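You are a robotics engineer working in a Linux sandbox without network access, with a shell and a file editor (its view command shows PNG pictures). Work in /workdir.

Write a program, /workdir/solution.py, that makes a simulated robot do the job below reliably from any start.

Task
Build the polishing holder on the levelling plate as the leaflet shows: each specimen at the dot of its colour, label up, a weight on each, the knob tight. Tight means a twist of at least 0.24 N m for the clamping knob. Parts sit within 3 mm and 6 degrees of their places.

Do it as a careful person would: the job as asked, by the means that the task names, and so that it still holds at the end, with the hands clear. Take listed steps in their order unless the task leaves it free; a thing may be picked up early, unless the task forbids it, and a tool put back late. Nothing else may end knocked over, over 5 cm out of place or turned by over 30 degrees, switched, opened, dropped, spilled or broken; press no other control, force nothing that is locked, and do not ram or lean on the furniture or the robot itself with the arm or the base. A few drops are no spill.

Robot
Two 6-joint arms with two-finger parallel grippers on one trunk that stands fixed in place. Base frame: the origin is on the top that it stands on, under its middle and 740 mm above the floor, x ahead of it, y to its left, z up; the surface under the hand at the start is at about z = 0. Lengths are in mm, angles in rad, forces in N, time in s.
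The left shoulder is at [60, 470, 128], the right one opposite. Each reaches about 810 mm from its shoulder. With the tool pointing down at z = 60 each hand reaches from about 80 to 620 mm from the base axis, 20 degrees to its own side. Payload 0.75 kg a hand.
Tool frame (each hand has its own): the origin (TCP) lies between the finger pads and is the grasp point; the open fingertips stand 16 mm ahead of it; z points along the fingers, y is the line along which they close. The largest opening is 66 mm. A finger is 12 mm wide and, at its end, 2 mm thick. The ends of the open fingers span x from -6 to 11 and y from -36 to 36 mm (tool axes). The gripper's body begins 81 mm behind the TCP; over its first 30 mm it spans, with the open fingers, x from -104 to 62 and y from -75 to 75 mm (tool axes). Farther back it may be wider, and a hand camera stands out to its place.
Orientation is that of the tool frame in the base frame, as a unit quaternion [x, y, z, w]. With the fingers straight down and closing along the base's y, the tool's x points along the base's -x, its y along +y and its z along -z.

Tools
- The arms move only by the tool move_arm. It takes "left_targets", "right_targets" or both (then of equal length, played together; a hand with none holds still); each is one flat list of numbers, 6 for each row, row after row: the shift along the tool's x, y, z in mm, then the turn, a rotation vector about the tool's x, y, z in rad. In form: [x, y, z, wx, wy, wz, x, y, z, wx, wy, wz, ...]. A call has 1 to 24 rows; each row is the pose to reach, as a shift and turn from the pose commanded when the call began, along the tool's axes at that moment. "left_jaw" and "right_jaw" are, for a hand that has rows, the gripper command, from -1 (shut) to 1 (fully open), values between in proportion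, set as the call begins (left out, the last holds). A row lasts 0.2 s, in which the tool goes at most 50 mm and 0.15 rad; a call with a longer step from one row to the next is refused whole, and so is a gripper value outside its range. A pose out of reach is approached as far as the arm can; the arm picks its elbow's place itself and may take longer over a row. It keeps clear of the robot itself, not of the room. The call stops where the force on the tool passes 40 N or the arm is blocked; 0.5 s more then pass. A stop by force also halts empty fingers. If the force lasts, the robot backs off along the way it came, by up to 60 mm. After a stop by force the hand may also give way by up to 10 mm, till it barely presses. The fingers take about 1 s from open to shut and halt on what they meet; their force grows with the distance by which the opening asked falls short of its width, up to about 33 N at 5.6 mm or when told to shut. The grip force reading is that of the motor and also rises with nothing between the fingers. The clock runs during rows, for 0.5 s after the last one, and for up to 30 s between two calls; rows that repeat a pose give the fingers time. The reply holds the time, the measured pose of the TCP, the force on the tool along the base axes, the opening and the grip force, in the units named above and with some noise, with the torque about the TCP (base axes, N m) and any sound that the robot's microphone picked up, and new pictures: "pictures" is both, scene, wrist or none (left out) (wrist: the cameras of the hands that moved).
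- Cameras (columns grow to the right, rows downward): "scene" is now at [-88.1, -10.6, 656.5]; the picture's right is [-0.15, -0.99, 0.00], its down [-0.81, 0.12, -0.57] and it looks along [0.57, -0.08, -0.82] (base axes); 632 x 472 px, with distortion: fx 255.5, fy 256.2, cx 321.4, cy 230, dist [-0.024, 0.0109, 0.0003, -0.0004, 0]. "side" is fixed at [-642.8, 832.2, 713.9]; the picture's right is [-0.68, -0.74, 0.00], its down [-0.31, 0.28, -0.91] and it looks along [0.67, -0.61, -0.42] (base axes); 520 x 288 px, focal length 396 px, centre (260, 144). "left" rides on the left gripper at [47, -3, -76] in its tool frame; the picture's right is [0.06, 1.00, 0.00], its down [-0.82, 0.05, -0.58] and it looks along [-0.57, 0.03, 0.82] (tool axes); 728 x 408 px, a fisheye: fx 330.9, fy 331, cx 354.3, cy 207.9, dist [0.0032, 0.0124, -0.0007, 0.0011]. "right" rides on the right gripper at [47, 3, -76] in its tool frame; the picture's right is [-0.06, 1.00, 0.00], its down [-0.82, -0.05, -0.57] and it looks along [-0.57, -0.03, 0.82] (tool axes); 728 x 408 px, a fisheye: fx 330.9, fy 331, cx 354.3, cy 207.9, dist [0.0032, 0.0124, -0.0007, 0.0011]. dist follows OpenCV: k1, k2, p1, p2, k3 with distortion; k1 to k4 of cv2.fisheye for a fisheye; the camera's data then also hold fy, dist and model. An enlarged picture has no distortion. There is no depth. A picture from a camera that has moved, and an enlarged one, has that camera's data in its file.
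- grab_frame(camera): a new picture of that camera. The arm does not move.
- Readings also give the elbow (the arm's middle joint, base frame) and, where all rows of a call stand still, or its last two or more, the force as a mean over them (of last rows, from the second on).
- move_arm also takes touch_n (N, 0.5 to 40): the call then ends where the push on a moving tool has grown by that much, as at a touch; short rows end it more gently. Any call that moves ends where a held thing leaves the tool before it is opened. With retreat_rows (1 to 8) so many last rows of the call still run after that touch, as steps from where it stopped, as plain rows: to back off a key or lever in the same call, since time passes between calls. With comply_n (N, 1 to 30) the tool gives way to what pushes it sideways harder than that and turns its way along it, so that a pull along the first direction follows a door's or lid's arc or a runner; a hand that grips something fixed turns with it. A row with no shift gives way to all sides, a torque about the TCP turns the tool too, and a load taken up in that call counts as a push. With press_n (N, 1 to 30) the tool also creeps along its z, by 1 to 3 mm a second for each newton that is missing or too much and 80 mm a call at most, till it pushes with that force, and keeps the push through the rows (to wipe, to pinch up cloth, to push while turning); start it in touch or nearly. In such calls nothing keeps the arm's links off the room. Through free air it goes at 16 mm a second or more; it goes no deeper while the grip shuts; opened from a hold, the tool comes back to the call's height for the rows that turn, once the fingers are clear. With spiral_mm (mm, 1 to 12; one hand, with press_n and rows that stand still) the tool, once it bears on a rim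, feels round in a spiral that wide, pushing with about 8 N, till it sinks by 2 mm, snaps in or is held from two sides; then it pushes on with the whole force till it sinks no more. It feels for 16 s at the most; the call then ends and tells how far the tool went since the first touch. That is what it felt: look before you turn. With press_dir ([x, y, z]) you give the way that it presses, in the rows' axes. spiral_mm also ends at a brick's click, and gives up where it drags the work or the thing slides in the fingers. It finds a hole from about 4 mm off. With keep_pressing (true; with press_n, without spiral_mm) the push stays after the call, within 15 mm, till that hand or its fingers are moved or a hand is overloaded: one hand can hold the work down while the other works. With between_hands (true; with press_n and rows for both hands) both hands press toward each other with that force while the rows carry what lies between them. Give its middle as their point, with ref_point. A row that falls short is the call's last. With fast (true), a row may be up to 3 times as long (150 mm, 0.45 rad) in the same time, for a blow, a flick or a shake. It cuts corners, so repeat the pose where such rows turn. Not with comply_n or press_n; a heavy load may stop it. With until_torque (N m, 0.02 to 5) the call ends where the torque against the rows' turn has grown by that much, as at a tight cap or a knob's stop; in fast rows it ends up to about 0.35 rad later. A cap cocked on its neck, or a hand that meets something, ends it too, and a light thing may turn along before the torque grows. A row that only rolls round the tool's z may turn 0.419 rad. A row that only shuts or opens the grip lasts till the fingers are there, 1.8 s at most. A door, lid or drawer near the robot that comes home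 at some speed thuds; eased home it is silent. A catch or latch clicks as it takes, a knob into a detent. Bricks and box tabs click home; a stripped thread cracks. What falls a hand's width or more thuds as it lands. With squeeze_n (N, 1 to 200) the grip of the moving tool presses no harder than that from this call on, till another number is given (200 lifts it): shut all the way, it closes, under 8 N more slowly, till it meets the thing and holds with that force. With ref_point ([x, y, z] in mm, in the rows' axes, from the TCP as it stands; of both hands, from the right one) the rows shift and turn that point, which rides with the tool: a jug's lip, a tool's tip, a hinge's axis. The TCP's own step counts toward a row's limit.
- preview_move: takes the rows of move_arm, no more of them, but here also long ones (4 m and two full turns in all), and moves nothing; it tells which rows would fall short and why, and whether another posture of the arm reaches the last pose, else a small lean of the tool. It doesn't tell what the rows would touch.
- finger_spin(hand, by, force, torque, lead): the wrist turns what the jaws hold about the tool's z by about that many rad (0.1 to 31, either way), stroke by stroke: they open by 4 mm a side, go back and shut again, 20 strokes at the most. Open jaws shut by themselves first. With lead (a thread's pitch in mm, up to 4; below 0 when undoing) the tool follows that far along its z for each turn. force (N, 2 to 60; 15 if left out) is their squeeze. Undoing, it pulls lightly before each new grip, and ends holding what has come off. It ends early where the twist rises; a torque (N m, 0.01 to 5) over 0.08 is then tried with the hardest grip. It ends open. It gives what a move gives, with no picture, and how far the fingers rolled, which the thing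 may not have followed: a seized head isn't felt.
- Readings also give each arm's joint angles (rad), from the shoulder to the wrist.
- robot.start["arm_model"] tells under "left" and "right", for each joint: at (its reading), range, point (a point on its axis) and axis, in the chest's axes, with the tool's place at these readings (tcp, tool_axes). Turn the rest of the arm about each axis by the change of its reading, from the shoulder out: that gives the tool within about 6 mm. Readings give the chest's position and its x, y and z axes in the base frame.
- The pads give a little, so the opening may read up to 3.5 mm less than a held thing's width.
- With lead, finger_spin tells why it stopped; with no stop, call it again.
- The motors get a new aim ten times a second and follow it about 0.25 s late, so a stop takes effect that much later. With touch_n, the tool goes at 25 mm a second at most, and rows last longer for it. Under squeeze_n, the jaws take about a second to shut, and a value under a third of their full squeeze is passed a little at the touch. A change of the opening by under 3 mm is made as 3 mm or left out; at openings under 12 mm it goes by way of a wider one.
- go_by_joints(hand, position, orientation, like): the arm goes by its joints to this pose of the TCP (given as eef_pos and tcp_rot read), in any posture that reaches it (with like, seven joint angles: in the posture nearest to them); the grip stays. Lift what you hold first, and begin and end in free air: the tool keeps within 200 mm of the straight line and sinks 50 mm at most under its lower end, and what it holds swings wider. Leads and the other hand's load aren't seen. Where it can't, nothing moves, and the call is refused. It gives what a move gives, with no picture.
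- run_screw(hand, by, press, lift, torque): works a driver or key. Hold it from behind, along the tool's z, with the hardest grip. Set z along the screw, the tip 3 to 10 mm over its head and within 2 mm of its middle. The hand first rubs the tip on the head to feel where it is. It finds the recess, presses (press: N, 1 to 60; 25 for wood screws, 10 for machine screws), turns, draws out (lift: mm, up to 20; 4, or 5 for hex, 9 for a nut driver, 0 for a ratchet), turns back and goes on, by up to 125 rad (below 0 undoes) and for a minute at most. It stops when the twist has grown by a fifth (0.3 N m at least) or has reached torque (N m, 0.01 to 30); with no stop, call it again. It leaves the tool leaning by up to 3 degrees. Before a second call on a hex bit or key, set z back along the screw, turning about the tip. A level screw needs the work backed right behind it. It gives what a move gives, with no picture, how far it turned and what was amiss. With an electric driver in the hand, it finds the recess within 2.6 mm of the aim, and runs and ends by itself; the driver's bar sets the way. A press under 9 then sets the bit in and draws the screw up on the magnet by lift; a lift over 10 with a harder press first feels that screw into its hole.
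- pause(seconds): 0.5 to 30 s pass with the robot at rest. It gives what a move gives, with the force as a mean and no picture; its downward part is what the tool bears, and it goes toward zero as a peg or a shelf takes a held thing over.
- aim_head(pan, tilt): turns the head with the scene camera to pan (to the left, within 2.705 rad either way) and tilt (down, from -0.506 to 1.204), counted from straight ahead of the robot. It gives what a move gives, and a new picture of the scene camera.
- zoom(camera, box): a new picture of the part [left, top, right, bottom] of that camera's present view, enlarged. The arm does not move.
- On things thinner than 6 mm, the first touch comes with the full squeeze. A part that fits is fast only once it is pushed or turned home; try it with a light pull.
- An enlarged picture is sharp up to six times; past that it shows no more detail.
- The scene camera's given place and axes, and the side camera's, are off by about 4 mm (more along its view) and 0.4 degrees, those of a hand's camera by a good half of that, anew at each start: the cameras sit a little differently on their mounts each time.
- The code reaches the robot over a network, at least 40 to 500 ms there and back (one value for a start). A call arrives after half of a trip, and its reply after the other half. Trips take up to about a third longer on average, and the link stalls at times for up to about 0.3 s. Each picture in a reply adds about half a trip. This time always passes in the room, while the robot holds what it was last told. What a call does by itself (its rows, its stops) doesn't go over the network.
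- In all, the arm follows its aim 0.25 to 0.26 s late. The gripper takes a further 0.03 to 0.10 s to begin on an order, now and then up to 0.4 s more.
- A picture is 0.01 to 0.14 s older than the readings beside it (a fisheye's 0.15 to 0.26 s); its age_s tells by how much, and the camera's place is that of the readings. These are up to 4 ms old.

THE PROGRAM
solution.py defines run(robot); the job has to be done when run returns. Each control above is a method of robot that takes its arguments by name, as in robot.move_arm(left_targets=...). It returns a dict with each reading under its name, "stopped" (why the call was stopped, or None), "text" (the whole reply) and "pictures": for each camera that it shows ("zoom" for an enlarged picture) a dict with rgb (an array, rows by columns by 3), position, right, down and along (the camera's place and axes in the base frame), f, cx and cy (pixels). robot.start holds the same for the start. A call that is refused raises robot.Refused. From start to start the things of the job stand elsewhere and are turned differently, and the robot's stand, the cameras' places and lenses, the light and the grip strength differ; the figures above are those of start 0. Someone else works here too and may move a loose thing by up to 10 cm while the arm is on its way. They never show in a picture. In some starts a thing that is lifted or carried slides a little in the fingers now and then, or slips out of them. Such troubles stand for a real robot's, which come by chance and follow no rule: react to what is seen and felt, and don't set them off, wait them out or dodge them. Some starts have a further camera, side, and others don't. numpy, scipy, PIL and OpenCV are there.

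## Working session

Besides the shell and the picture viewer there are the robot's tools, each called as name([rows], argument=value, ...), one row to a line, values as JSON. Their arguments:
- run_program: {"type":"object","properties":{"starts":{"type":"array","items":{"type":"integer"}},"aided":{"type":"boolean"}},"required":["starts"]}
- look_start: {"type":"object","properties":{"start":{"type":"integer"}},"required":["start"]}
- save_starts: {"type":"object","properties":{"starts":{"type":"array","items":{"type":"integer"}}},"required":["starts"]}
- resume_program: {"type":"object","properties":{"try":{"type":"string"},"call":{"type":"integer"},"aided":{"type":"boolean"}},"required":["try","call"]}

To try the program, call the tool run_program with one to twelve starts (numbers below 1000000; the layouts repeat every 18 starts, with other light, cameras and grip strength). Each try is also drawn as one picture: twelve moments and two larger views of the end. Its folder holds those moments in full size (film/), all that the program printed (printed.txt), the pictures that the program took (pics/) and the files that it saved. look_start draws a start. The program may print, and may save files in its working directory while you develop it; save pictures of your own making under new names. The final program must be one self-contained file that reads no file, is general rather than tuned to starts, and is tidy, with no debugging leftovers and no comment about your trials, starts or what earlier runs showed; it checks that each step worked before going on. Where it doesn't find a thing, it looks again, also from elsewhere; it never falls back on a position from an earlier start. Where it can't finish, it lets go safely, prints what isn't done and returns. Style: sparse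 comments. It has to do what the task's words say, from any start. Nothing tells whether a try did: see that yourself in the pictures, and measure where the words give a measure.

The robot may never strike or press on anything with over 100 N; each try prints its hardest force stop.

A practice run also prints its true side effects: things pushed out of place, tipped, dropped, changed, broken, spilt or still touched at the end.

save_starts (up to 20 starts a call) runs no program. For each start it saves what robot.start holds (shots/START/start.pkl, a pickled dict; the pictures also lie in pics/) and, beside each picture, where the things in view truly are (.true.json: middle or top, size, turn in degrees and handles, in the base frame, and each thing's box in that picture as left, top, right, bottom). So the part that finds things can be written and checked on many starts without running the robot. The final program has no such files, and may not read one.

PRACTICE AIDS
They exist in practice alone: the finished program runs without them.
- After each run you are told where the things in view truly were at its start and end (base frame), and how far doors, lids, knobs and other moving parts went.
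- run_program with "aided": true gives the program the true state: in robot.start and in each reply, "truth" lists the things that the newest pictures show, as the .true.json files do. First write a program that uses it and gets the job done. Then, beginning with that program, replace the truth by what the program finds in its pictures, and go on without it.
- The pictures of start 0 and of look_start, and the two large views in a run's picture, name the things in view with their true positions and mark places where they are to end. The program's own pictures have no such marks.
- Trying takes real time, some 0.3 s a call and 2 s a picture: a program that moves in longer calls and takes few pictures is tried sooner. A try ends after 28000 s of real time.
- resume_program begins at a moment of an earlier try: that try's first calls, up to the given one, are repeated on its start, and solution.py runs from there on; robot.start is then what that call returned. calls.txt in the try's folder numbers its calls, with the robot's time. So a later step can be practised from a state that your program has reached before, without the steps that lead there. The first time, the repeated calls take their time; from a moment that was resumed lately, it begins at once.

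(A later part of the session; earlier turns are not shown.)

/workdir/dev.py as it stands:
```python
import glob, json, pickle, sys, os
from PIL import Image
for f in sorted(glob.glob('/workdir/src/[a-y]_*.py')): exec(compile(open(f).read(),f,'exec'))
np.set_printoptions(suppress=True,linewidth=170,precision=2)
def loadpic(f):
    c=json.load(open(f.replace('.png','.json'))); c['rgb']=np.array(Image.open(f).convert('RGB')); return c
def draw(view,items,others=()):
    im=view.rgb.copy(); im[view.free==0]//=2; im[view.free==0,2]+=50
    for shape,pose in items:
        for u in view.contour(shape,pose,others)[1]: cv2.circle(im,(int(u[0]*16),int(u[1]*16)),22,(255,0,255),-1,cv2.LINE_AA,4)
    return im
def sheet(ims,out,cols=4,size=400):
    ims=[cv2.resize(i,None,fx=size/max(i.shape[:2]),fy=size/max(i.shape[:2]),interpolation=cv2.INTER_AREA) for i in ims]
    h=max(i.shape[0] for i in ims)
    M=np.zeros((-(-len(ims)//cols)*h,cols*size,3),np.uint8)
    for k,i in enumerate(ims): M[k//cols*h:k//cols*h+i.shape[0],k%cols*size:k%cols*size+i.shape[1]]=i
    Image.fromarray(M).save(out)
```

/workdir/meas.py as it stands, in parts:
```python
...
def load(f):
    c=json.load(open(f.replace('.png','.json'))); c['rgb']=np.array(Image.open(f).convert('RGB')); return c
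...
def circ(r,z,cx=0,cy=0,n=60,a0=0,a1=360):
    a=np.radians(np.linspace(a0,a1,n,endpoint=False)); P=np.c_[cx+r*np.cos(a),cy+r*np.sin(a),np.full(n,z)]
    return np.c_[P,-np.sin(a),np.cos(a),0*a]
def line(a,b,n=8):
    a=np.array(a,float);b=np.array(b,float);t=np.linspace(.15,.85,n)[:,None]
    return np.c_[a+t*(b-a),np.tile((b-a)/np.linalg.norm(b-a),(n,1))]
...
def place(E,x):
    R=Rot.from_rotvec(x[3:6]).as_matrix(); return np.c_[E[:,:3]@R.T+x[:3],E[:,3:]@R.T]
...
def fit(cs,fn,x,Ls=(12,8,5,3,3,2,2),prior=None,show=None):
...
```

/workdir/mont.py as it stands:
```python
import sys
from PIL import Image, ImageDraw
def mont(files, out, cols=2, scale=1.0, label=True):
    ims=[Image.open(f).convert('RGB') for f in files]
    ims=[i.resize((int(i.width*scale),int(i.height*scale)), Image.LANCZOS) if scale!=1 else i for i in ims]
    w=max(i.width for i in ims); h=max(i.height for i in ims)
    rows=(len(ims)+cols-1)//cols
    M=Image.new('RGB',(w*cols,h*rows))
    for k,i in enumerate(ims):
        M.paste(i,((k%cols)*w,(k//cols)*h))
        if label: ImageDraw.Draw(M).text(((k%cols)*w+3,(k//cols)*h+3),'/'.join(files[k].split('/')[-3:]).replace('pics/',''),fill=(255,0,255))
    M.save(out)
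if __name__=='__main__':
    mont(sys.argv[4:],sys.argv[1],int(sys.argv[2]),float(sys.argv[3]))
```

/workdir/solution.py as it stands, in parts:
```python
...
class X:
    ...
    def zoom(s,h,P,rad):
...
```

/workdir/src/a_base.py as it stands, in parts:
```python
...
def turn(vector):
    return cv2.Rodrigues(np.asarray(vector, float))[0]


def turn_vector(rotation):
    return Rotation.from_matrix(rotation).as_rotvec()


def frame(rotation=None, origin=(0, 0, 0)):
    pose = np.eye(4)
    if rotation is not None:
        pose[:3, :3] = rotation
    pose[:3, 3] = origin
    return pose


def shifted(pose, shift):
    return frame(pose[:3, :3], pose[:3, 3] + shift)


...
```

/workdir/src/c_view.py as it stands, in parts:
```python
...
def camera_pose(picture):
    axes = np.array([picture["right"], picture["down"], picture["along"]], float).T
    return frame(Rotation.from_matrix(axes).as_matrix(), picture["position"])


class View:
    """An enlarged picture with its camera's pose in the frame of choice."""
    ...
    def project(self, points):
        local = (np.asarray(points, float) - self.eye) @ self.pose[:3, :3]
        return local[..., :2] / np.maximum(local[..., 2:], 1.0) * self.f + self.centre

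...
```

View /workdir/v/a.png

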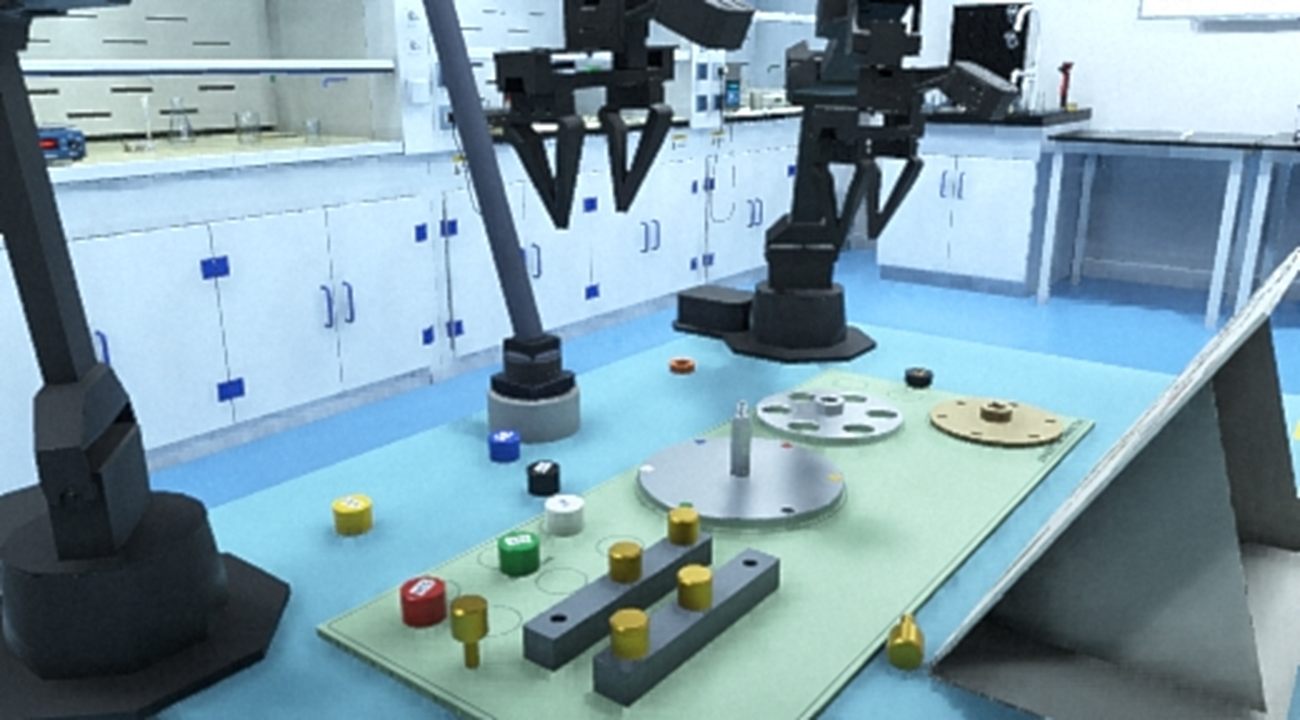

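View /workdir/v/b.png

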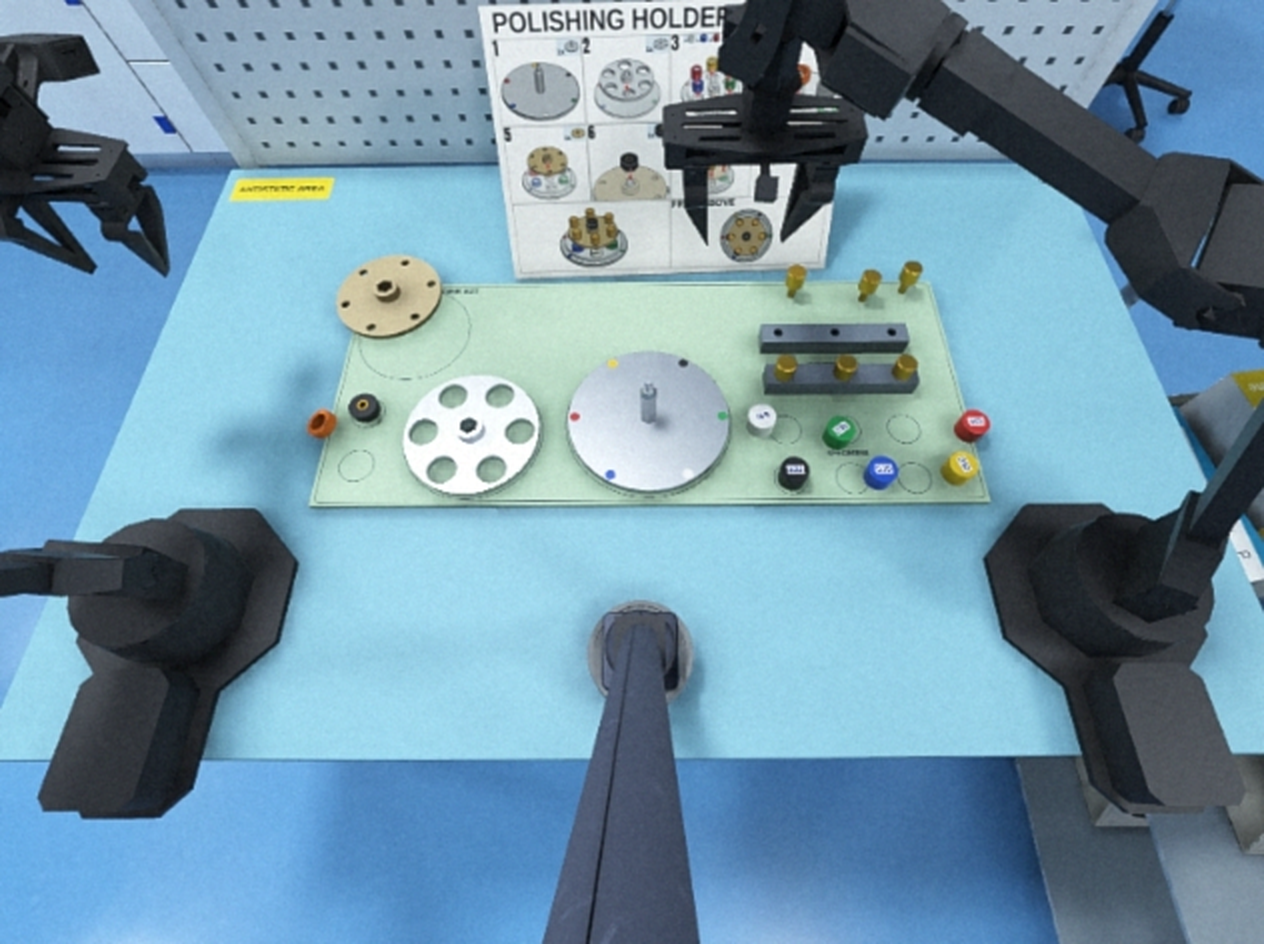

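```bash
cd /workdir; cat > m3.py <<'E'
from dev import *
def und(c,uv):
    K=np.array([[c['f'],0,c['cx']],[0,c.get('fy',c['f']),c['cy']],[0,0,1]])
    n=cv2.undistortPoints(np.array(uv,float).reshape(-1,1,2),K,np.array(c.get('dist',[0]*5),float)).reshape(-1,2)
    return np.c_[n,np.ones(len(n))]@camera_pose(c)[:3,:3].T
def lev(c,uv,z):
    d=und(c,uv); p=np.array(c['position']); return p+d*((z-p[2])/d[:,2])[:,None]
def ony(c,uv,y):
    d=und(c,uv); p=np.array(c['position']); return p+d*((y-p[1])/d[:,1])[:,None]
c=loadpic('runs/005_start22/pics/015_scene.png'); h=lambda a:np.array(a)/2
off=lev(c,h([[648,420],[470,433]]),20); print('plate, disc',off)
print('mat',lev(c,h([[310,505],[990,501],[930,283]]),8))
print('rack tops',lev(c,h([[760,324],[906,324],[909,341],[761,341],[763,365],[919,380]]),32))
print('leaflet',lev(c,h([[514,278],[826,268]]),0),'table',lev(c,h([[232,170],[1065,170],[0,760],[1264,752],[90,500],[1200,490]]),0))
print('base',lev(c,h([[298,565],[258,509],[280,645],[986,560],[1025,505],[1003,642]]),10),'foot',lev(c,h([[588,655],[694,655]]),45))
c=loadpic('shots/12/pics/000_side.png'); h=lambda a:np.array(a)/2.5
print('pole',ony(c,h([[530,335],[443,0],[535,385],[535,430],[515,335],[545,335]]),0))
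print('leaflet',lev(c,h([[933,668]]),0),ony(c,h([[933,668],[1300,252]]),-245))
print('rack',lev(c,h([[625,705],[550,670]]),8),ony(c,h([[625,680],[550,643]]),-335))
print('mount',ony(c,h([[752,12],[740,50],[680,40]]),-235),ony(c,h([[1018,88],[1002,120],[965,62]]),50), lev(c,h([[563,228],[624,211]]),277))
print('armbase',ony(c,h([[110,520],[110,380],[70,700]]),-470))
E
python3 m3.py
cat > m4.py <<'E'
from meas import *
D='runs/004_start4/pics/'
def rev(x,circles,flanks,c):
    # circles (r,z,a0,a1) with angles relative to the camera's azimuth
    R=Rot.from_rotvec(x[3:6]).as_matrix(); e=R.T@(np.array(c['position'])-x[:3]); az=np.degrees(np.arctan2(e[1],e[0])); E=[]
    for r,z,a0,a1 in circles: E.append(circ(r,z,n=int((a1-a0)/6),a0=az+a0,a1=az+a1))
    for r,z0,z1 in flanks:
        for s in(-1,1):
            a=np.radians(az)+s*np.arccos(r/np.hypot(*e[:2])); E.append(line([r*np.cos(a),r*np.sin(a),z0],[r*np.cos(a),r*np.sin(a),z1]))
    return [place(np.vstack(E),x)]
def init(c,uv,diam_px,diam):
    R=np.array([c['right'],c['down'],c['along']]); d=np.r_[(np.array(uv)-[c['cx'],c['cy']])/c['f'],1]
    return np.array(c['position'])+(d*c['f']*diam/diam_px)@R
s=1/.62
c=load(D+'019_zoom.png'); p=init(c,(np.array([1099,765])-[902,451])*s,168*s,24)
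f=lambda x: rev(x,[(12-x[6],0,0,360),(12,-x[6],-90,90),(12-x[6],-x[7],-50,50),(x[8],-46+1,-70,70)],[(12,-x[7]+2,-2),(x[8],-45,-36)],c)
x=fit([c],f,np.r_[p,0,0,0,1.5,22,4.5],Ls=(20,14,10,8,5,3,3,2),prior=[9,9,9,.05,.05,.01,.5,3,1],show='v/1.png'); print('weight',x[:3],np.degrees(x[3:6]),x[6:])
c=load(D+'015_zoom.png'); p=init(c,(np.array([668,716])-[451,451])*s,206*s,32)
f=lambda x: rev(x,[(16,-x[6],100,260),(16-x[6],0,-80,80),(16,-24+x[6],-55,55)],[(16,-23,-1)],c)
x=fit([c],f,np.r_[p,0,0,0,.5],Ls=(20,14,10,8,5,3,3,2),prior=[9,9,9,.05,.05,.01,.3],show='v/2.png'); print('spec',x[:3],np.degrees(x[3:6]),x[6:])
c=load(D+'028_zoom.png'); p=init(c,(np.array([709,1133])-[451,902])*s,305*s,32)
f=lambda x: rev(x,[(16,-.5,100,260),(15.5,0,-80,80),(x[6],-x[7],-45,45),(x[8],0,0,360),(x[9],x[10],0,360)],[],c)
x=fit([c],f,np.r_[p,0,0,0,16,14,6,4,0],Ls=(20,14,10,8,5,3,3,2),prior=[9,9,9,.03,.03,.01,.01,5,1,1,2],show='v/3.png'); print('knob',x[:3],np.degrees(x[3:6]),x[6:])
c=load(D+'030_zoom.png'); p=init(c,(np.array([1160,1115])-[902,902])*s,295*s,32)
f=lambda x: rev(x,[(16,-.5,100,260),(15.5,0,-80,80),(16,-11.5,-65,65),(x[6],0,0,360)],[],c)
x=fit([c],f,np.r_[p,-.4,0,0,10.6],Ls=(30,20,14,10,8,5,3,3,2),prior=[9,9,9,.3,.3,.01,1],show='v/4.png'); print('ring',x[:3],np.degrees(x[3:6]),x[6:])
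E
python3 m4.py; python3 mont.py v/a.png 4 0.6 v/[1-4].png
```

```text
plate, disc [[274.51  -6.75  20.  ]
 [257.56 199.12  20.  ]]
mat [[ 172.89  370.82    8.  ]
 [ 176.45 -389.85    8.  ]
 [ 496.1  -390.24    8.  ]]
rack tops [[ 405.88 -147.21   32.  ]
 [ 406.31 -330.69   32.  ]
 [ 379.9  -329.21   32.  ]
 [ 379.55 -146.11   32.  ]
 [ 343.75 -145.33   32.  ]
 [ 322.31 -329.77   32.  ]]
leaflet [[ 512.13  175.63    0.  ]
 [ 530.2  -255.43    0.  ]] table [[ 735.49  633.82    0.  ]
 [ 734.34 -655.96    0.  ]
 [ -83.53  607.25    0.  ]
 [ -79.12 -591.73    0.  ]
 [ 182.61  630.06    0.  ]
 [ 192.99 -642.72    0.  ]]
base [[ 103.2   366.01   10.  ]
 [ 167.28  426.8    10.  ]
 [  20.36  363.76   10.  ]
 [ 107.44 -366.97   10.  ]
 [ 170.67 -426.88   10.  ]
 [  21.99 -362.97   10.  ]] foot [[  5.26  51.08  45.  ]
 [  5.08 -48.28  45.  ]]
pole [[  -8.92    0.     99.93]
 [-116.97    0.    440.57]
 [  -4.11    0.     44.63]
 [  -6.56    0.     -7.94]
 [ -31.65   -0.     96.1 ]
 [  13.2     0.    103.65]]
leaflet [[ 519.2  -171.34    0.  ]] [[ 545.1  -245.     50.27]
 [ 681.21 -245.    304.92]]
rack [[ 390.95 -333.18    8.  ]
 [ 330.42 -334.58    8.  ]] [[ 392.61 -335.     27.2 ]
 [ 331.63 -335.     28.42]]
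mount [[ 405.67 -235.    406.4 ]
 [ 398.43 -235.    386.35]
 [ 356.55 -235.    392.21]] [[463.71  50.   360.93]
 [454.14  50.   337.2 ]
 [421.23  50.   379.6 ]] [[ 281.72 -258.96  277.  ]
 [ 265.3  -176.18  277.  ]]
armbase [[  54.47 -470.     83.35]
 [  90.14 -470.    189.93]
 [ -82.24 -470.   -118.81]]
med res 0.141 n 101
weight [ 457.75 -203.08   55.01] [ 0.1   1.93 -0.  ] [ 1.52 23.87  4.89]
med res 0.157 n 65
spec [ 245.1  -229.77   33.96] [-0.17  1.   -0.  ] [-0.07]
med res 0.243 n 139
knob [277.69 327.56  38.64] [ 0.25  4.17 -0.  ] [15.3  10.87  5.85  3.79  0.33]
med res 0.165 n 71
ring [261.34 379.52  26.58] [-22.05   0.42  -0.  ] [10.31]
```

View /workdir/v/a.png

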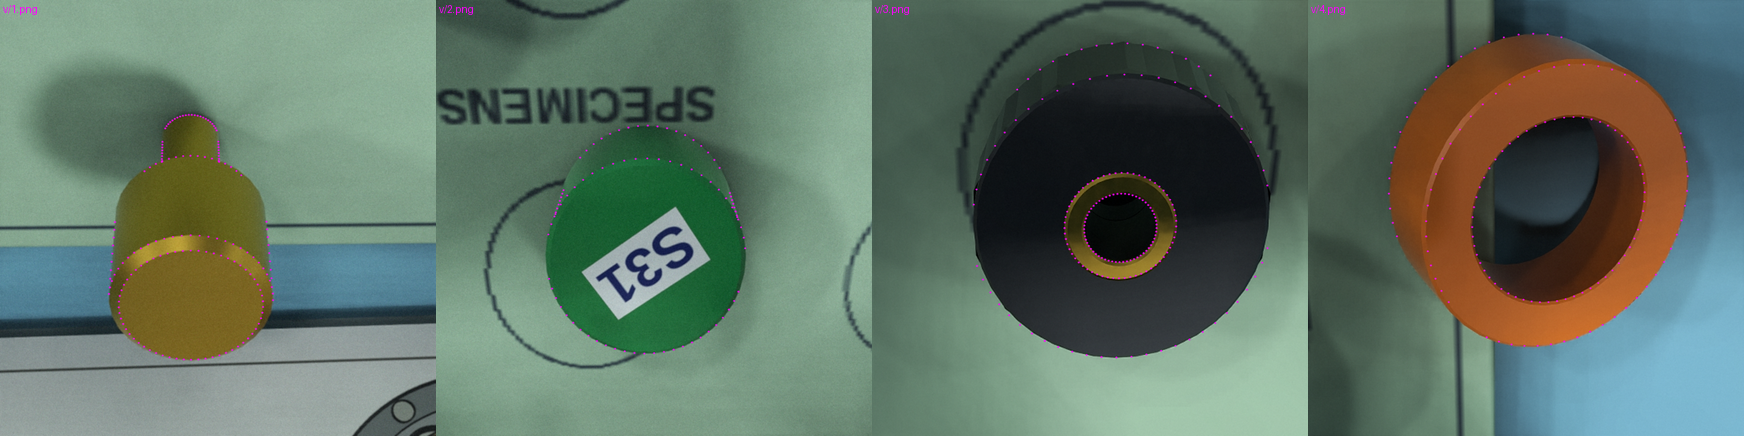

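```bash
cd /workdir
cat > src/d_arm.py <<'E'
# ---------------------------------------------------------------- arms

JOINTS = [0, 1, 3, 4, 5, 6]
OPENING = 66.0


def about_y(angle):
    c, s = np.cos(angle), np.sin(angle)
    return np.array([[c, 0, s], [0, 1, 0], [-s, 0, c]])


def about_z(angle):
    c, s = np.cos(angle), np.sin(angle)
    return np.array([[c, -s, 0], [s, c, 0], [0, 0, 1]])


class Chain:
    """The kinematics of one arm: waist, shoulder, elbow and a ball wrist."""

    def __init__(self, model, chest):
        at, point = np.array(model["at"])[JOINTS], np.array(model["point"])[JOINTS]
        self.start, self.limits = at, np.array(model["range"])[JOINTS]
        self.sense = np.sign(model["axis"][0][2])
        self.shoulder = point[1] + np.round(chest, 0)
        upper = about_z(-self.sense * at[0]) @ (point[2] - point[1])
        self.upper, self.bend = norm(upper), np.arctan2(upper[0], upper[2]) - at[1]
        self.fore, self.hand = norm(point[4] - point[2]), norm(model["tcp"] - point[4])

    def pose(self, q):
        waist = about_z(self.sense * q[0])
        fore = waist @ about_y(q[1] + q[2])
        tool = fore @ about_z(self.sense * q[3]) @ about_y(q[4]) @ about_z(self.sense * q[5])
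        elbow = self.shoulder + self.upper * (waist @ about_y(q[1] + self.bend))[:, 2]
        return frame(tool, elbow + self.fore * fore[:, 2] + self.hand * tool[:, 2])

    def joints(self, pose):
        """The angles for a pose, with the elbow up; out of reach, the elbow comes out straight."""
        x, y, z = pose[:3, 3] - self.hand * pose[:3, 2] - self.shoulder
        waist, out = np.arctan2(y, x), np.hypot(x, y)
        cosine = (out ** 2 + z ** 2 - self.upper ** 2 - self.fore ** 2) / (2 * self.upper * self.fore)
        fold = np.arccos(np.clip(cosine, -1, 1))
        lean = np.arctan2(out, z) - np.arctan2(self.fore * np.sin(fold),
                                               self.upper + self.fore * np.cos(fold))
        wrist = (about_z(waist) @ about_y(lean + fold)).T @ pose[:3, :3]
        return np.array([self.sense * waist, lean - self.bend, fold + self.bend,
                         self.sense * np.arctan2(wrist[1, 2], wrist[0, 2]),
                         np.arccos(np.clip(wrist[2, 2], -1, 1)),
                         self.sense * np.arctan2(wrist[2, 1], -wrist[2, 0])])

    def jacobian(self, q):
        here = self.pose(q)
        return np.array([difference(self.pose(q + step), here) for step in 1e-5 * np.eye(6)]).T / 1e-5

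    def room(self, q):
        """How far (rad) the joints are from their ends and from a straight elbow or wrist."""
        ends = np.minimum(q - self.limits[:, 0], self.limits[:, 1] - q).min()
        return min(ends, q[2] - self.bend - 0.3, q[4] - 0.2, 2.2 - abs(q[3]))


def difference(pose, origin):
    return np.r_[pose[:3, 3] - origin[:3, 3], turn_vector(pose[:3, :3] @ origin[:3, :3].T)]


class Arm:
    """One arm. Its poses are true ones: the readings, corrected by what its camera has seen."""

    def __init__(self, link, side):
        start = link.robot.start
        self.link, self.side = link, side
        self.chain = Chain(start["arm_model"][side], start["chest position"])
        self.read = self.chain.start
        self.command = self.chain.pose(self.read)
        self.mount = inv(self.command) @ camera_pose(start["pictures"][side])
        self.lens = start["pictures"][side]
        self.width = start[side + "_width"]
        self.error = np.zeros(9)
        self.doubt = np.diag(np.square([0.02, 0.02, 0.02, 0.04, 0.04, 0.04, 4, 4, 2]))
        self.sag = np.zeros(6)
        self.friction = np.array([0.003, 0.016, 0.011, 0.004, 0.005, 0.004])

    def pose_at(self, read):
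        return shifted(self.chain.pose(read + self.error[:6]), self.error[6:])

    @property
    def pose(self):
        return self.pose_at(self.read)

    def joints(self, pose):
        return self.chain.joints(shifted(pose, -self.error[6:])) - self.error[:6]

    def correct(self, true_pose):
        """Takes in a sighted pose of the tool (a Kalman step on joint and base offsets)."""
        self.doubt += np.diag(np.square([0.002, 0.003, 0.003, 0.002, 0.003, 0.002, 0.7, 0.7, 0.7]))
        noise = np.diag(np.square([0.2, 0.2, 0.2, 0.002, 0.002, 0.002]))
        before = self.error
        for _ in range(3):
            slope = np.c_[self.chain.jacobian(self.read + self.error[:6]), np.eye(6)[:, :3]]
            gain = self.doubt @ slope.T @ inv(slope @ self.doubt @ slope.T + noise)
            self.error = before + gain @ (difference(true_pose, self.pose) + slope @ (self.error - before))
        self.doubt -= gain @ slope @ self.doubt

    def take_reading(self, reply):
        rotation = Rotation.from_quat(reply[self.side + "_tcp_rot"]).as_matrix()
        self.read = self.chain.joints(frame(rotation, reply[self.side + "_eef_pos"]))
        self.width = reply[self.side + "_width"]

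    def send(self, commands, **options):
        """Plays commanded poses as rows. Returns whether they all ran."""
        poses = []
        for pose in commands:
            last = poses[-1] if poses else self.command
            step = difference(pose, last)
            count = int(max(norm(step[:3]) / 48, norm(step[3:]) / 0.145)) + 1
            poses += [frame(turn(step[3:] * k) @ last[:3, :3], last[:3, 3] + step[:3] * k)
                      for k in np.arange(1, count + 1) / count]
        for first in range(0, len(poses), 24):
            part = [inv(self.command) @ pose for pose in poses[first:first + 24]]
            rows = [float(v) for pose in part for v in np.r_[pose[:3, 3], turn_vector(pose[:3, :3])]]
            reply = self.link.call("move_arm", **{self.side + "_targets": rows}, **options)
            self.command = self.command @ part[-1]
            if reply["stopped"] or "out of reach" in reply["text"]:
                self.command = self.chain.pose(self.read)
                return False
        return True

    def follow(self, path, **options):
        """Goes through joint angles, leading each joint by its friction. True if not stopped."""
        before = self.read
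        path = np.array(path)
        steps = np.diff(np.vstack([before, path]), axis=0)
        push, commands = np.zeros(6), []
        for q, step in zip(path, steps):
            moving = abs(step) > 0.0008 / np.sqrt(len(path))
            push = np.where(moving, np.sign(step), push)
            commands.append(q - self.sag + push * self.friction)
        if not self.send([self.chain.pose(q) for q in commands], **options):
            return False
        short = path[-1] - self.read
        trace("follow", self.side, before, path, commands[-1], self.read, push, self.sag.copy())
        slid = (push != 0) & ((abs(self.read - before) > 0.002) | (short * push > 0.002))
        self.sag -= 0.7 * slid * np.clip(short, -0.01, 0.01)
        return True

    def settle(self, pose, within=0.7, tries=5):
        for _ in range(tries):
            miss = difference(pose, self.pose)
            if norm(miss[:3]) < within and norm(miss[3:]) < 0.012 * within:
                return
            self.follow([self.joints(pose)] * 2)


class Link:
    """The way to the robot; it hands each reply's readings to the arms."""

    def __init__(self, robot):
        self.robot = robot
        self.arms = [Arm(self, side) for side in ("left", "right")]

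    def call(self, name, **arguments):
        reply = getattr(self.robot, name)(**arguments)
        if "left_eef_pos" in reply:
            for arm in self.arms:
                arm.take_reading(reply)
        trace("call", name, arguments, reply)
        return reply


E
cat > src/z_trace.py <<'E'
import pickle
TRACE = []
def trace(*items):
    if items[0] == "call":
        r = items[3]
        items = items[:3] + ({k: v for k, v in r.items() if k != "pictures"},)
    TRACE.append(items)
def save_trace():
    pickle.dump(TRACE, open("trace.pkl", "wb"))
E
cat > build.py <<'E'
import glob,sys,re
parts=[open(f).read() for f in sorted(glob.glob('/workdir/src/[a-y]_*.py'))]
src=''.join(parts)
if len(sys.argv)>1 and sys.argv[1]=='final':
    src=re.sub(r'^\s*trace\(.*\n','',src,flags=re.M).rstrip()+'\n'
else:
    src+=open('/workdir/src/z_trace.py').read()
    for f in sys.argv[1:]: src+=open(f).read()
open('/workdir/solution.py','w').write(src)
E
cat > e1.py <<'E'
DOWN=np.diag([-1.,1,-1])
def run(robot):
    link=Link(robot); rng=np.random.default_rng(3)
    def go(arm,T):
        a,b=arm.read,arm.joints(T); n=int(abs(b-a).max()/.08)+2
        arm.follow([a+(b-a)*(.5-.5*np.cos(np.pi*k/n)) for k in range(1,n+1)]+[b])
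    for arm in link.arms:
        s=-arm.chain.sense
        go(arm,frame(DOWN,(300,480*s,300)))
    link.call('aim_head',pan=0,tilt=1.1); c=robot.grab_frame(camera='scene')['pictures']['scene']
    v=View(c,camera_pose(c))
    for x0,x1 in ((230,560),(-30,300)):
        for y0,y1 in ((-510,-110),(-220,180),(70,470)):
            u=v.project([[x,y,z] for x in(x0,x1) for y in (y0,y1) for z in (0,50)])
            robot.zoom(camera='scene',box=[int(a) for a in np.r_[np.maximum(u.min(0),0),np.minimum(u.max(0),[632,472])]])
    for arm in link.arms:
        s=-arm.chain.sense
        for i in range(5):
            r,az=rng.uniform(250,520),rng.uniform(.2,1.1)
            T=frame(about_z(-s*az+rng.uniform(-.7,.7))@DOWN,(60+r*np.cos(az),s*(470-r*np.sin(az)),170))
            go(arm,T)
            for j in range(5):
                for k in range(3): arm.follow([arm.joints(T)]*2)
                trace('goal',T,arm.pose)
                T=shifted(T,rng.normal(0,2,3)+[0,0,-10*(j%2)])
                arm.follow([arm.joints(T)]*2)
            if i==2:
                for jaw in (-.5,0.5,None,1):
                    b=arm.read; arm.send([arm.command],**({} if jaw is None else {arm.side+'_jaw':jaw})); trace('jaw',jaw,b,arm.read,arm.chain.joints(arm.command))
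        go(arm,frame(DOWN,(300,480*s,300)))
    save_trace()
E
python3 build.py e1.py; python3 - <<'E'
from dev import *
s=pickle.load(open('shots/4/start.pkl','rb'))
for h in('left','right'):
    c=Chain(s['arm_model'][h],s['chest position']); T=c.pose(c.start); print(T[:3,3],s[h+'_eef_pos'],T[:3,:3].T-s['arm_model'][h]['tool_axes'],c.joints(T)-c.start,c.upper,c.bend,c.fore,c.hand)
E
```

```text
[350.79  35.18 220.21] [351.0, 35.4, 220.2] [[-0.  0.  0.]
 [ 0. -0. -0.]
 [-0. -0. -0.]] [ 0. -0.  0.  0. -0.  0.] 305.85058443625707 0.1959776953743354 300.0418804100521 199.73254617112354
[ 280.86 -214.58  301.45] [281.0, -214.5, 301.3] [[ 0. -0.  0.]
 [-0.  0. -0.]
 [-0.  0. -0.]] [ 0.  0. -0. -0.  0.  0.] 305.86014777999435 0.19600383940022306 299.98034935642033 199.71915281214268
```

run_program(starts=[28,31,33,34])

```text
start 28: the program ran to its end; ended at 284 s after 230 calls; force stops 0; side effects: none; picture: runs/007_start28/film.png
truly, at the start (base frame, mm): specimen disc middle [253.0, 95.0, 20.0], turned -90.0 degrees; guide disc middle [459.0, 187.0, 19.0], turned 94.0 degrees; spacer ring middle [335.0, 281.0, 11.0], turned -98.0 degrees; green specimen middle [258.0, -340.0, 20.0], turned -90.0 degrees; load weight middle [280.0, -293.0, 20.0], turned 143.0 degrees; black specimen middle [41.0, -133.0, 12.0], turned -146.0 degrees; load weight middle [320.0, -340.0, 32.0], turned -90.0 degrees; yellow specimen middle [14.0, -284.0, 12.0], turned 163.0 degrees; load weight middle [294.0, -393.0, 31.0], turned 48.0 degrees; red specimen middle [276.0, -463.0, 20.0], turned -55.0 degrees; load weight middle [408.0, -213.0, 31.0], turned 71.0 degrees; blue specimen middle [190.0, -290.0, 20.0], turned 98.0 degrees; load weight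 middle [380.0, -340.0, 32.0], turned -90.0 degrees; white specimen middle [252.0, -269.0, 20.0], turned -91.0 degrees; load weight middle [422.0, -405.0, 31.0], turned 109.0 degrees; clamping knob middle [261.0, 257.0, 17.0], turned -44.0 degrees
truly, at the end (base frame, mm): specimen disc middle [253.0, 95.0, 20.0], turned -90.0 degrees; guide disc middle [459.0, 187.0, 19.0], turned 94.0 degrees; spacer ring middle [335.0, 281.0, 11.0], turned -98.0 degrees; green specimen middle [258.0, -340.0, 20.0], turned -90.0 degrees; load weight middle [280.0, -293.0, 20.0], turned 143.0 degrees; black specimen middle [41.0, -133.0, 12.0], turned -146.0 degrees; load weight middle [320.0, -340.0, 32.0], turned -90.0 degrees; yellow specimen middle [14.0, -284.0, 12.0], turned 163.0 degrees; load weight middle [294.0, -393.0, 31.0], turned 48.0 degrees; red specimen middle [276.0, -463.0, 20.0], turned -55.0 degrees; load weight middle [408.0, -213.0, 31.0], turned 71.0 degrees; blue specimen middle [190.0, -290.0, 20.0], turned 98.0 degrees; load weight middle [380.0, -340.0, 32.0], turned -90.0 degrees; white specimen middle [252.0, -269.0, 20.0], turned -91.0 degrees; load weight middle [422.0, -405.0, 31.0], turned 109.0 degrees; clamping knob middle [261.0, 257.0, 17.0], turned -44.0 degrees

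start 31: the program ran to its end; ended at 314 s after 230 calls; force stops 0; side effects: none; picture: runs/007_start31/film.png
truly, at the start (base frame, mm): specimen disc middle [253.0, 195.0, 20.0], turned -90.0 degrees; guide disc middle [470.0, 328.0, 19.0], turned -82.0 degrees; spacer ring middle [94.0, 192.0, 6.0], turned -91.0 degrees; green specimen middle [258.0, -240.0, 20.0], turned -90.0 degrees; load weight middle [320.0, -170.0, 32.0], turned -90.0 degrees; black specimen middle [41.0, -115.0, 12.0], turned -70.0 degrees; load weight middle [320.0, -240.0, 32.0], turned -90.0 degrees; yellow specimen middle [236.0, -361.0, 20.0], turned 169.0 degrees; load weight middle [314.0, -352.0, 31.0], turned -178.0 degrees; red specimen middle [258.0, -310.0, 20.0], turned -90.0 degrees; load weight middle [371.0, -85.0, 31.0], turned 173.0 degrees; blue specimen middle [48.0, -309.0, 12.0], turned 94.0 degrees; load weight middle [380.0, -240.0, 32.0], turned -90.0 degrees; white specimen middle [258.0, -170.0, 20.0], turned -90.0 degrees; load weight middle [512.0, -314.0, 12.0], turned -46.0 degrees; clamping knob middle [324.0, 382.0, 13.0], turned -126.0 degrees
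truly, at the end (base frame, mm): specimen disc middle [253.0, 195.0, 20.0], turned -90.0 degrees; guide disc middle [470.0, 328.0, 19.0], turned -82.0 degrees; spacer ring middle [94.0, 192.0, 6.0], turned -91.0 degrees; green specimen middle [258.0, -240.0, 20.0], turned -90.0 degrees; load weight middle [320.0, -170.0, 32.0], turned -90.0 degrees; black specimen middle [41.0, -115.0, 12.0], turned -70.0 degrees; load weight middle [320.0, -240.0, 32.0], turned -90.0 degrees; yellow specimen middle [236.0, -361.0, 20.0], turned 169.0 degrees; load weight middle [314.0, -352.0, 31.0], turned -178.0 degrees; red specimen middle [258.0, -310.0, 20.0], turned -90.0 degrees; load weight middle [371.0, -85.0, 31.0], turned 173.0 degrees; blue specimen middle [48.0, -309.0, 12.0], turned 94.0 degrees; load weight middle [380.0, -240.0, 32.0], turned -90.0 degrees; white specimen middle [258.0, -170.0, 20.0], turned -90.0 degrees; load weight middle [512.0, -314.0, 12.0], turned -46.0 degrees; clamping knob middle [324.0, 382.0, 13.0], turned -126.0 degrees

start 33: the program ran to its end; ended at 265 s after 230 calls; force stops 0; side effects: none; picture: runs/007_start33/film.png
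truly, at the start (base frame, mm): specimen disc middle [253.0, 195.0, 20.0], turned -90.0 degrees; guide disc middle [461.0, 364.0, 19.0], turned -112.0 degrees; spacer ring middle [92.0, 147.0, 6.0], turned -21.0 degrees; green specimen middle [216.0, -241.0, 20.0], turned 54.0 degrees; load weight middle [344.0, -95.0, 33.0], turned 15.0 degrees; black specimen middle [66.0, -56.0, 12.0], turned 174.0 degrees; load weight middle [320.0, -240.0, 32.0], turned -90.0 degrees; yellow specimen middle [99.0, -291.0, 12.0], turned -73.0 degrees; load weight middle [320.0, -310.0, 32.0], turned -90.0 degrees; red specimen middle [189.0, -342.0, 20.0], turned 9.0 degrees; load weight middle [472.0, -137.0, 20.0], turned -23.0 degrees; blue specimen middle [55.0, -165.0, 12.0], turned -175.0 degrees; load weight middle [380.0, -240.0, 32.0], turned -90.0 degrees; white specimen middle [258.0, -170.0, 20.0], turned -90.0 degrees; load weight middle [380.0, -310.0, 32.0], turned -90.0 degrees; clamping knob middle [296.0, 349.0, 17.0], turned 67.0 degrees
truly, at the end (base frame, mm): specimen disc middle [253.0, 195.0, 20.0], turned -90.0 degrees; guide disc middle [461.0, 364.0, 19.0], turned -112.0 degrees; spacer ring middle [92.0, 147.0, 6.0], turned -21.0 degrees; green specimen middle [216.0, -241.0, 20.0], turned 54.0 degrees; load weight middle [344.0, -95.0, 33.0], turned 15.0 degrees; black specimen middle [66.0, -56.0, 12.0], turned 174.0 degrees; load weight middle [320.0, -240.0, 32.0], turned -90.0 degrees; yellow specimen middle [99.0, -291.0, 12.0], turned -73.0 degrees; load weight middle [320.0, -310.0, 32.0], turned -90.0 degrees; red specimen middle [189.0, -342.0, 20.0], turned 9.0 degrees; load weight middle [472.0, -137.0, 20.0], turned -23.0 degrees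; blue specimen middle [55.0, -165.0, 12.0], turned -175.0 degrees; load weight middle [380.0, -240.0, 32.0], turned -90.0 degrees; white specimen middle [258.0, -170.0, 20.0], turned -90.0 degrees; load weight middle [380.0, -310.0, 32.0], turned -90.0 degrees; clamping knob middle [296.0, 349.0, 17.0], turned 67.0 degrees

start 34: the program ran to its end; ended at 241 s after 230 calls; force stops 0; side effects: none; picture: runs/007_start34/film.png
truly, at the start (base frame, mm): specimen disc middle [163.0, 201.0, 20.0], turned 77.0 degrees; guide disc middle [389.0, 220.0, 19.0], turned -6.0 degrees; spacer ring middle [205.0, 374.0, 13.0], turned 175.0 degrees; green specimen middle [258.0, -240.0, 20.0], turned -90.0 degrees; load weight middle [320.0, -170.0, 32.0], turned -90.0 degrees; black specimen middle [168.0, -184.0, 20.0], turned 32.0 degrees; load weight middle [320.0, -240.0, 32.0], turned -90.0 degrees; yellow specimen middle [192.0, -354.0, 20.0], turned -177.0 degrees; load weight middle [289.0, -402.0, 23.0], turned -14.0 degrees; red specimen middle [258.0, -310.0, 20.0], turned -90.0 degrees; load weight middle [423.0, -225.0, 31.0], turned -168.0 degrees; blue specimen middle [202.0, -277.0, 20.0], turned -61.0 degrees; load weight middle [426.0, -285.0, 31.0], turned 82.0 degrees; white specimen middle [261.0, -144.0, 20.0], turned -60.0 degrees; load weight middle [355.0, -367.0, 31.0], turned 129.0 degrees; clamping knob middle [283.0, 350.0, 17.0], turned 2.0 degrees
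truly, at the end (base frame, mm): specimen disc middle [163.0, 201.0, 20.0], turned 77.0 degrees; guide disc middle [389.0, 220.0, 19.0], turned -6.0 degrees; spacer ring middle [205.0, 374.0, 13.0], turned 175.0 degrees; green specimen middle [258.0, -240.0, 20.0], turned -90.0 degrees; load weight middle [320.0, -170.0, 32.0], turned -90.0 degrees; black specimen middle [168.0, -184.0, 20.0], turned 32.0 degrees; load weight middle [320.0, -240.0, 32.0], turned -90.0 degrees; yellow specimen middle [192.0, -354.0, 20.0], turned -177.0 degrees; load weight middle [289.0, -402.0, 23.0], turned -14.0 degrees; red specimen middle [258.0, -310.0, 20.0], turned -90.0 degrees; load weight middle [423.0, -225.0, 31.0], turned -168.0 degrees; blue specimen middle [202.0, -277.0, 20.0], turned -61.0 degrees; load weight middle [426.0, -285.0, 31.0], turned 82.0 degrees; white specimen middle [261.0, -144.0, 20.0], turned -60.0 degrees; load weight middle [355.0, -367.0, 31.0], turned 129.0 degrees; clamping knob middle [283.0, 350.0, 17.0], turned 2.0 degrees
```

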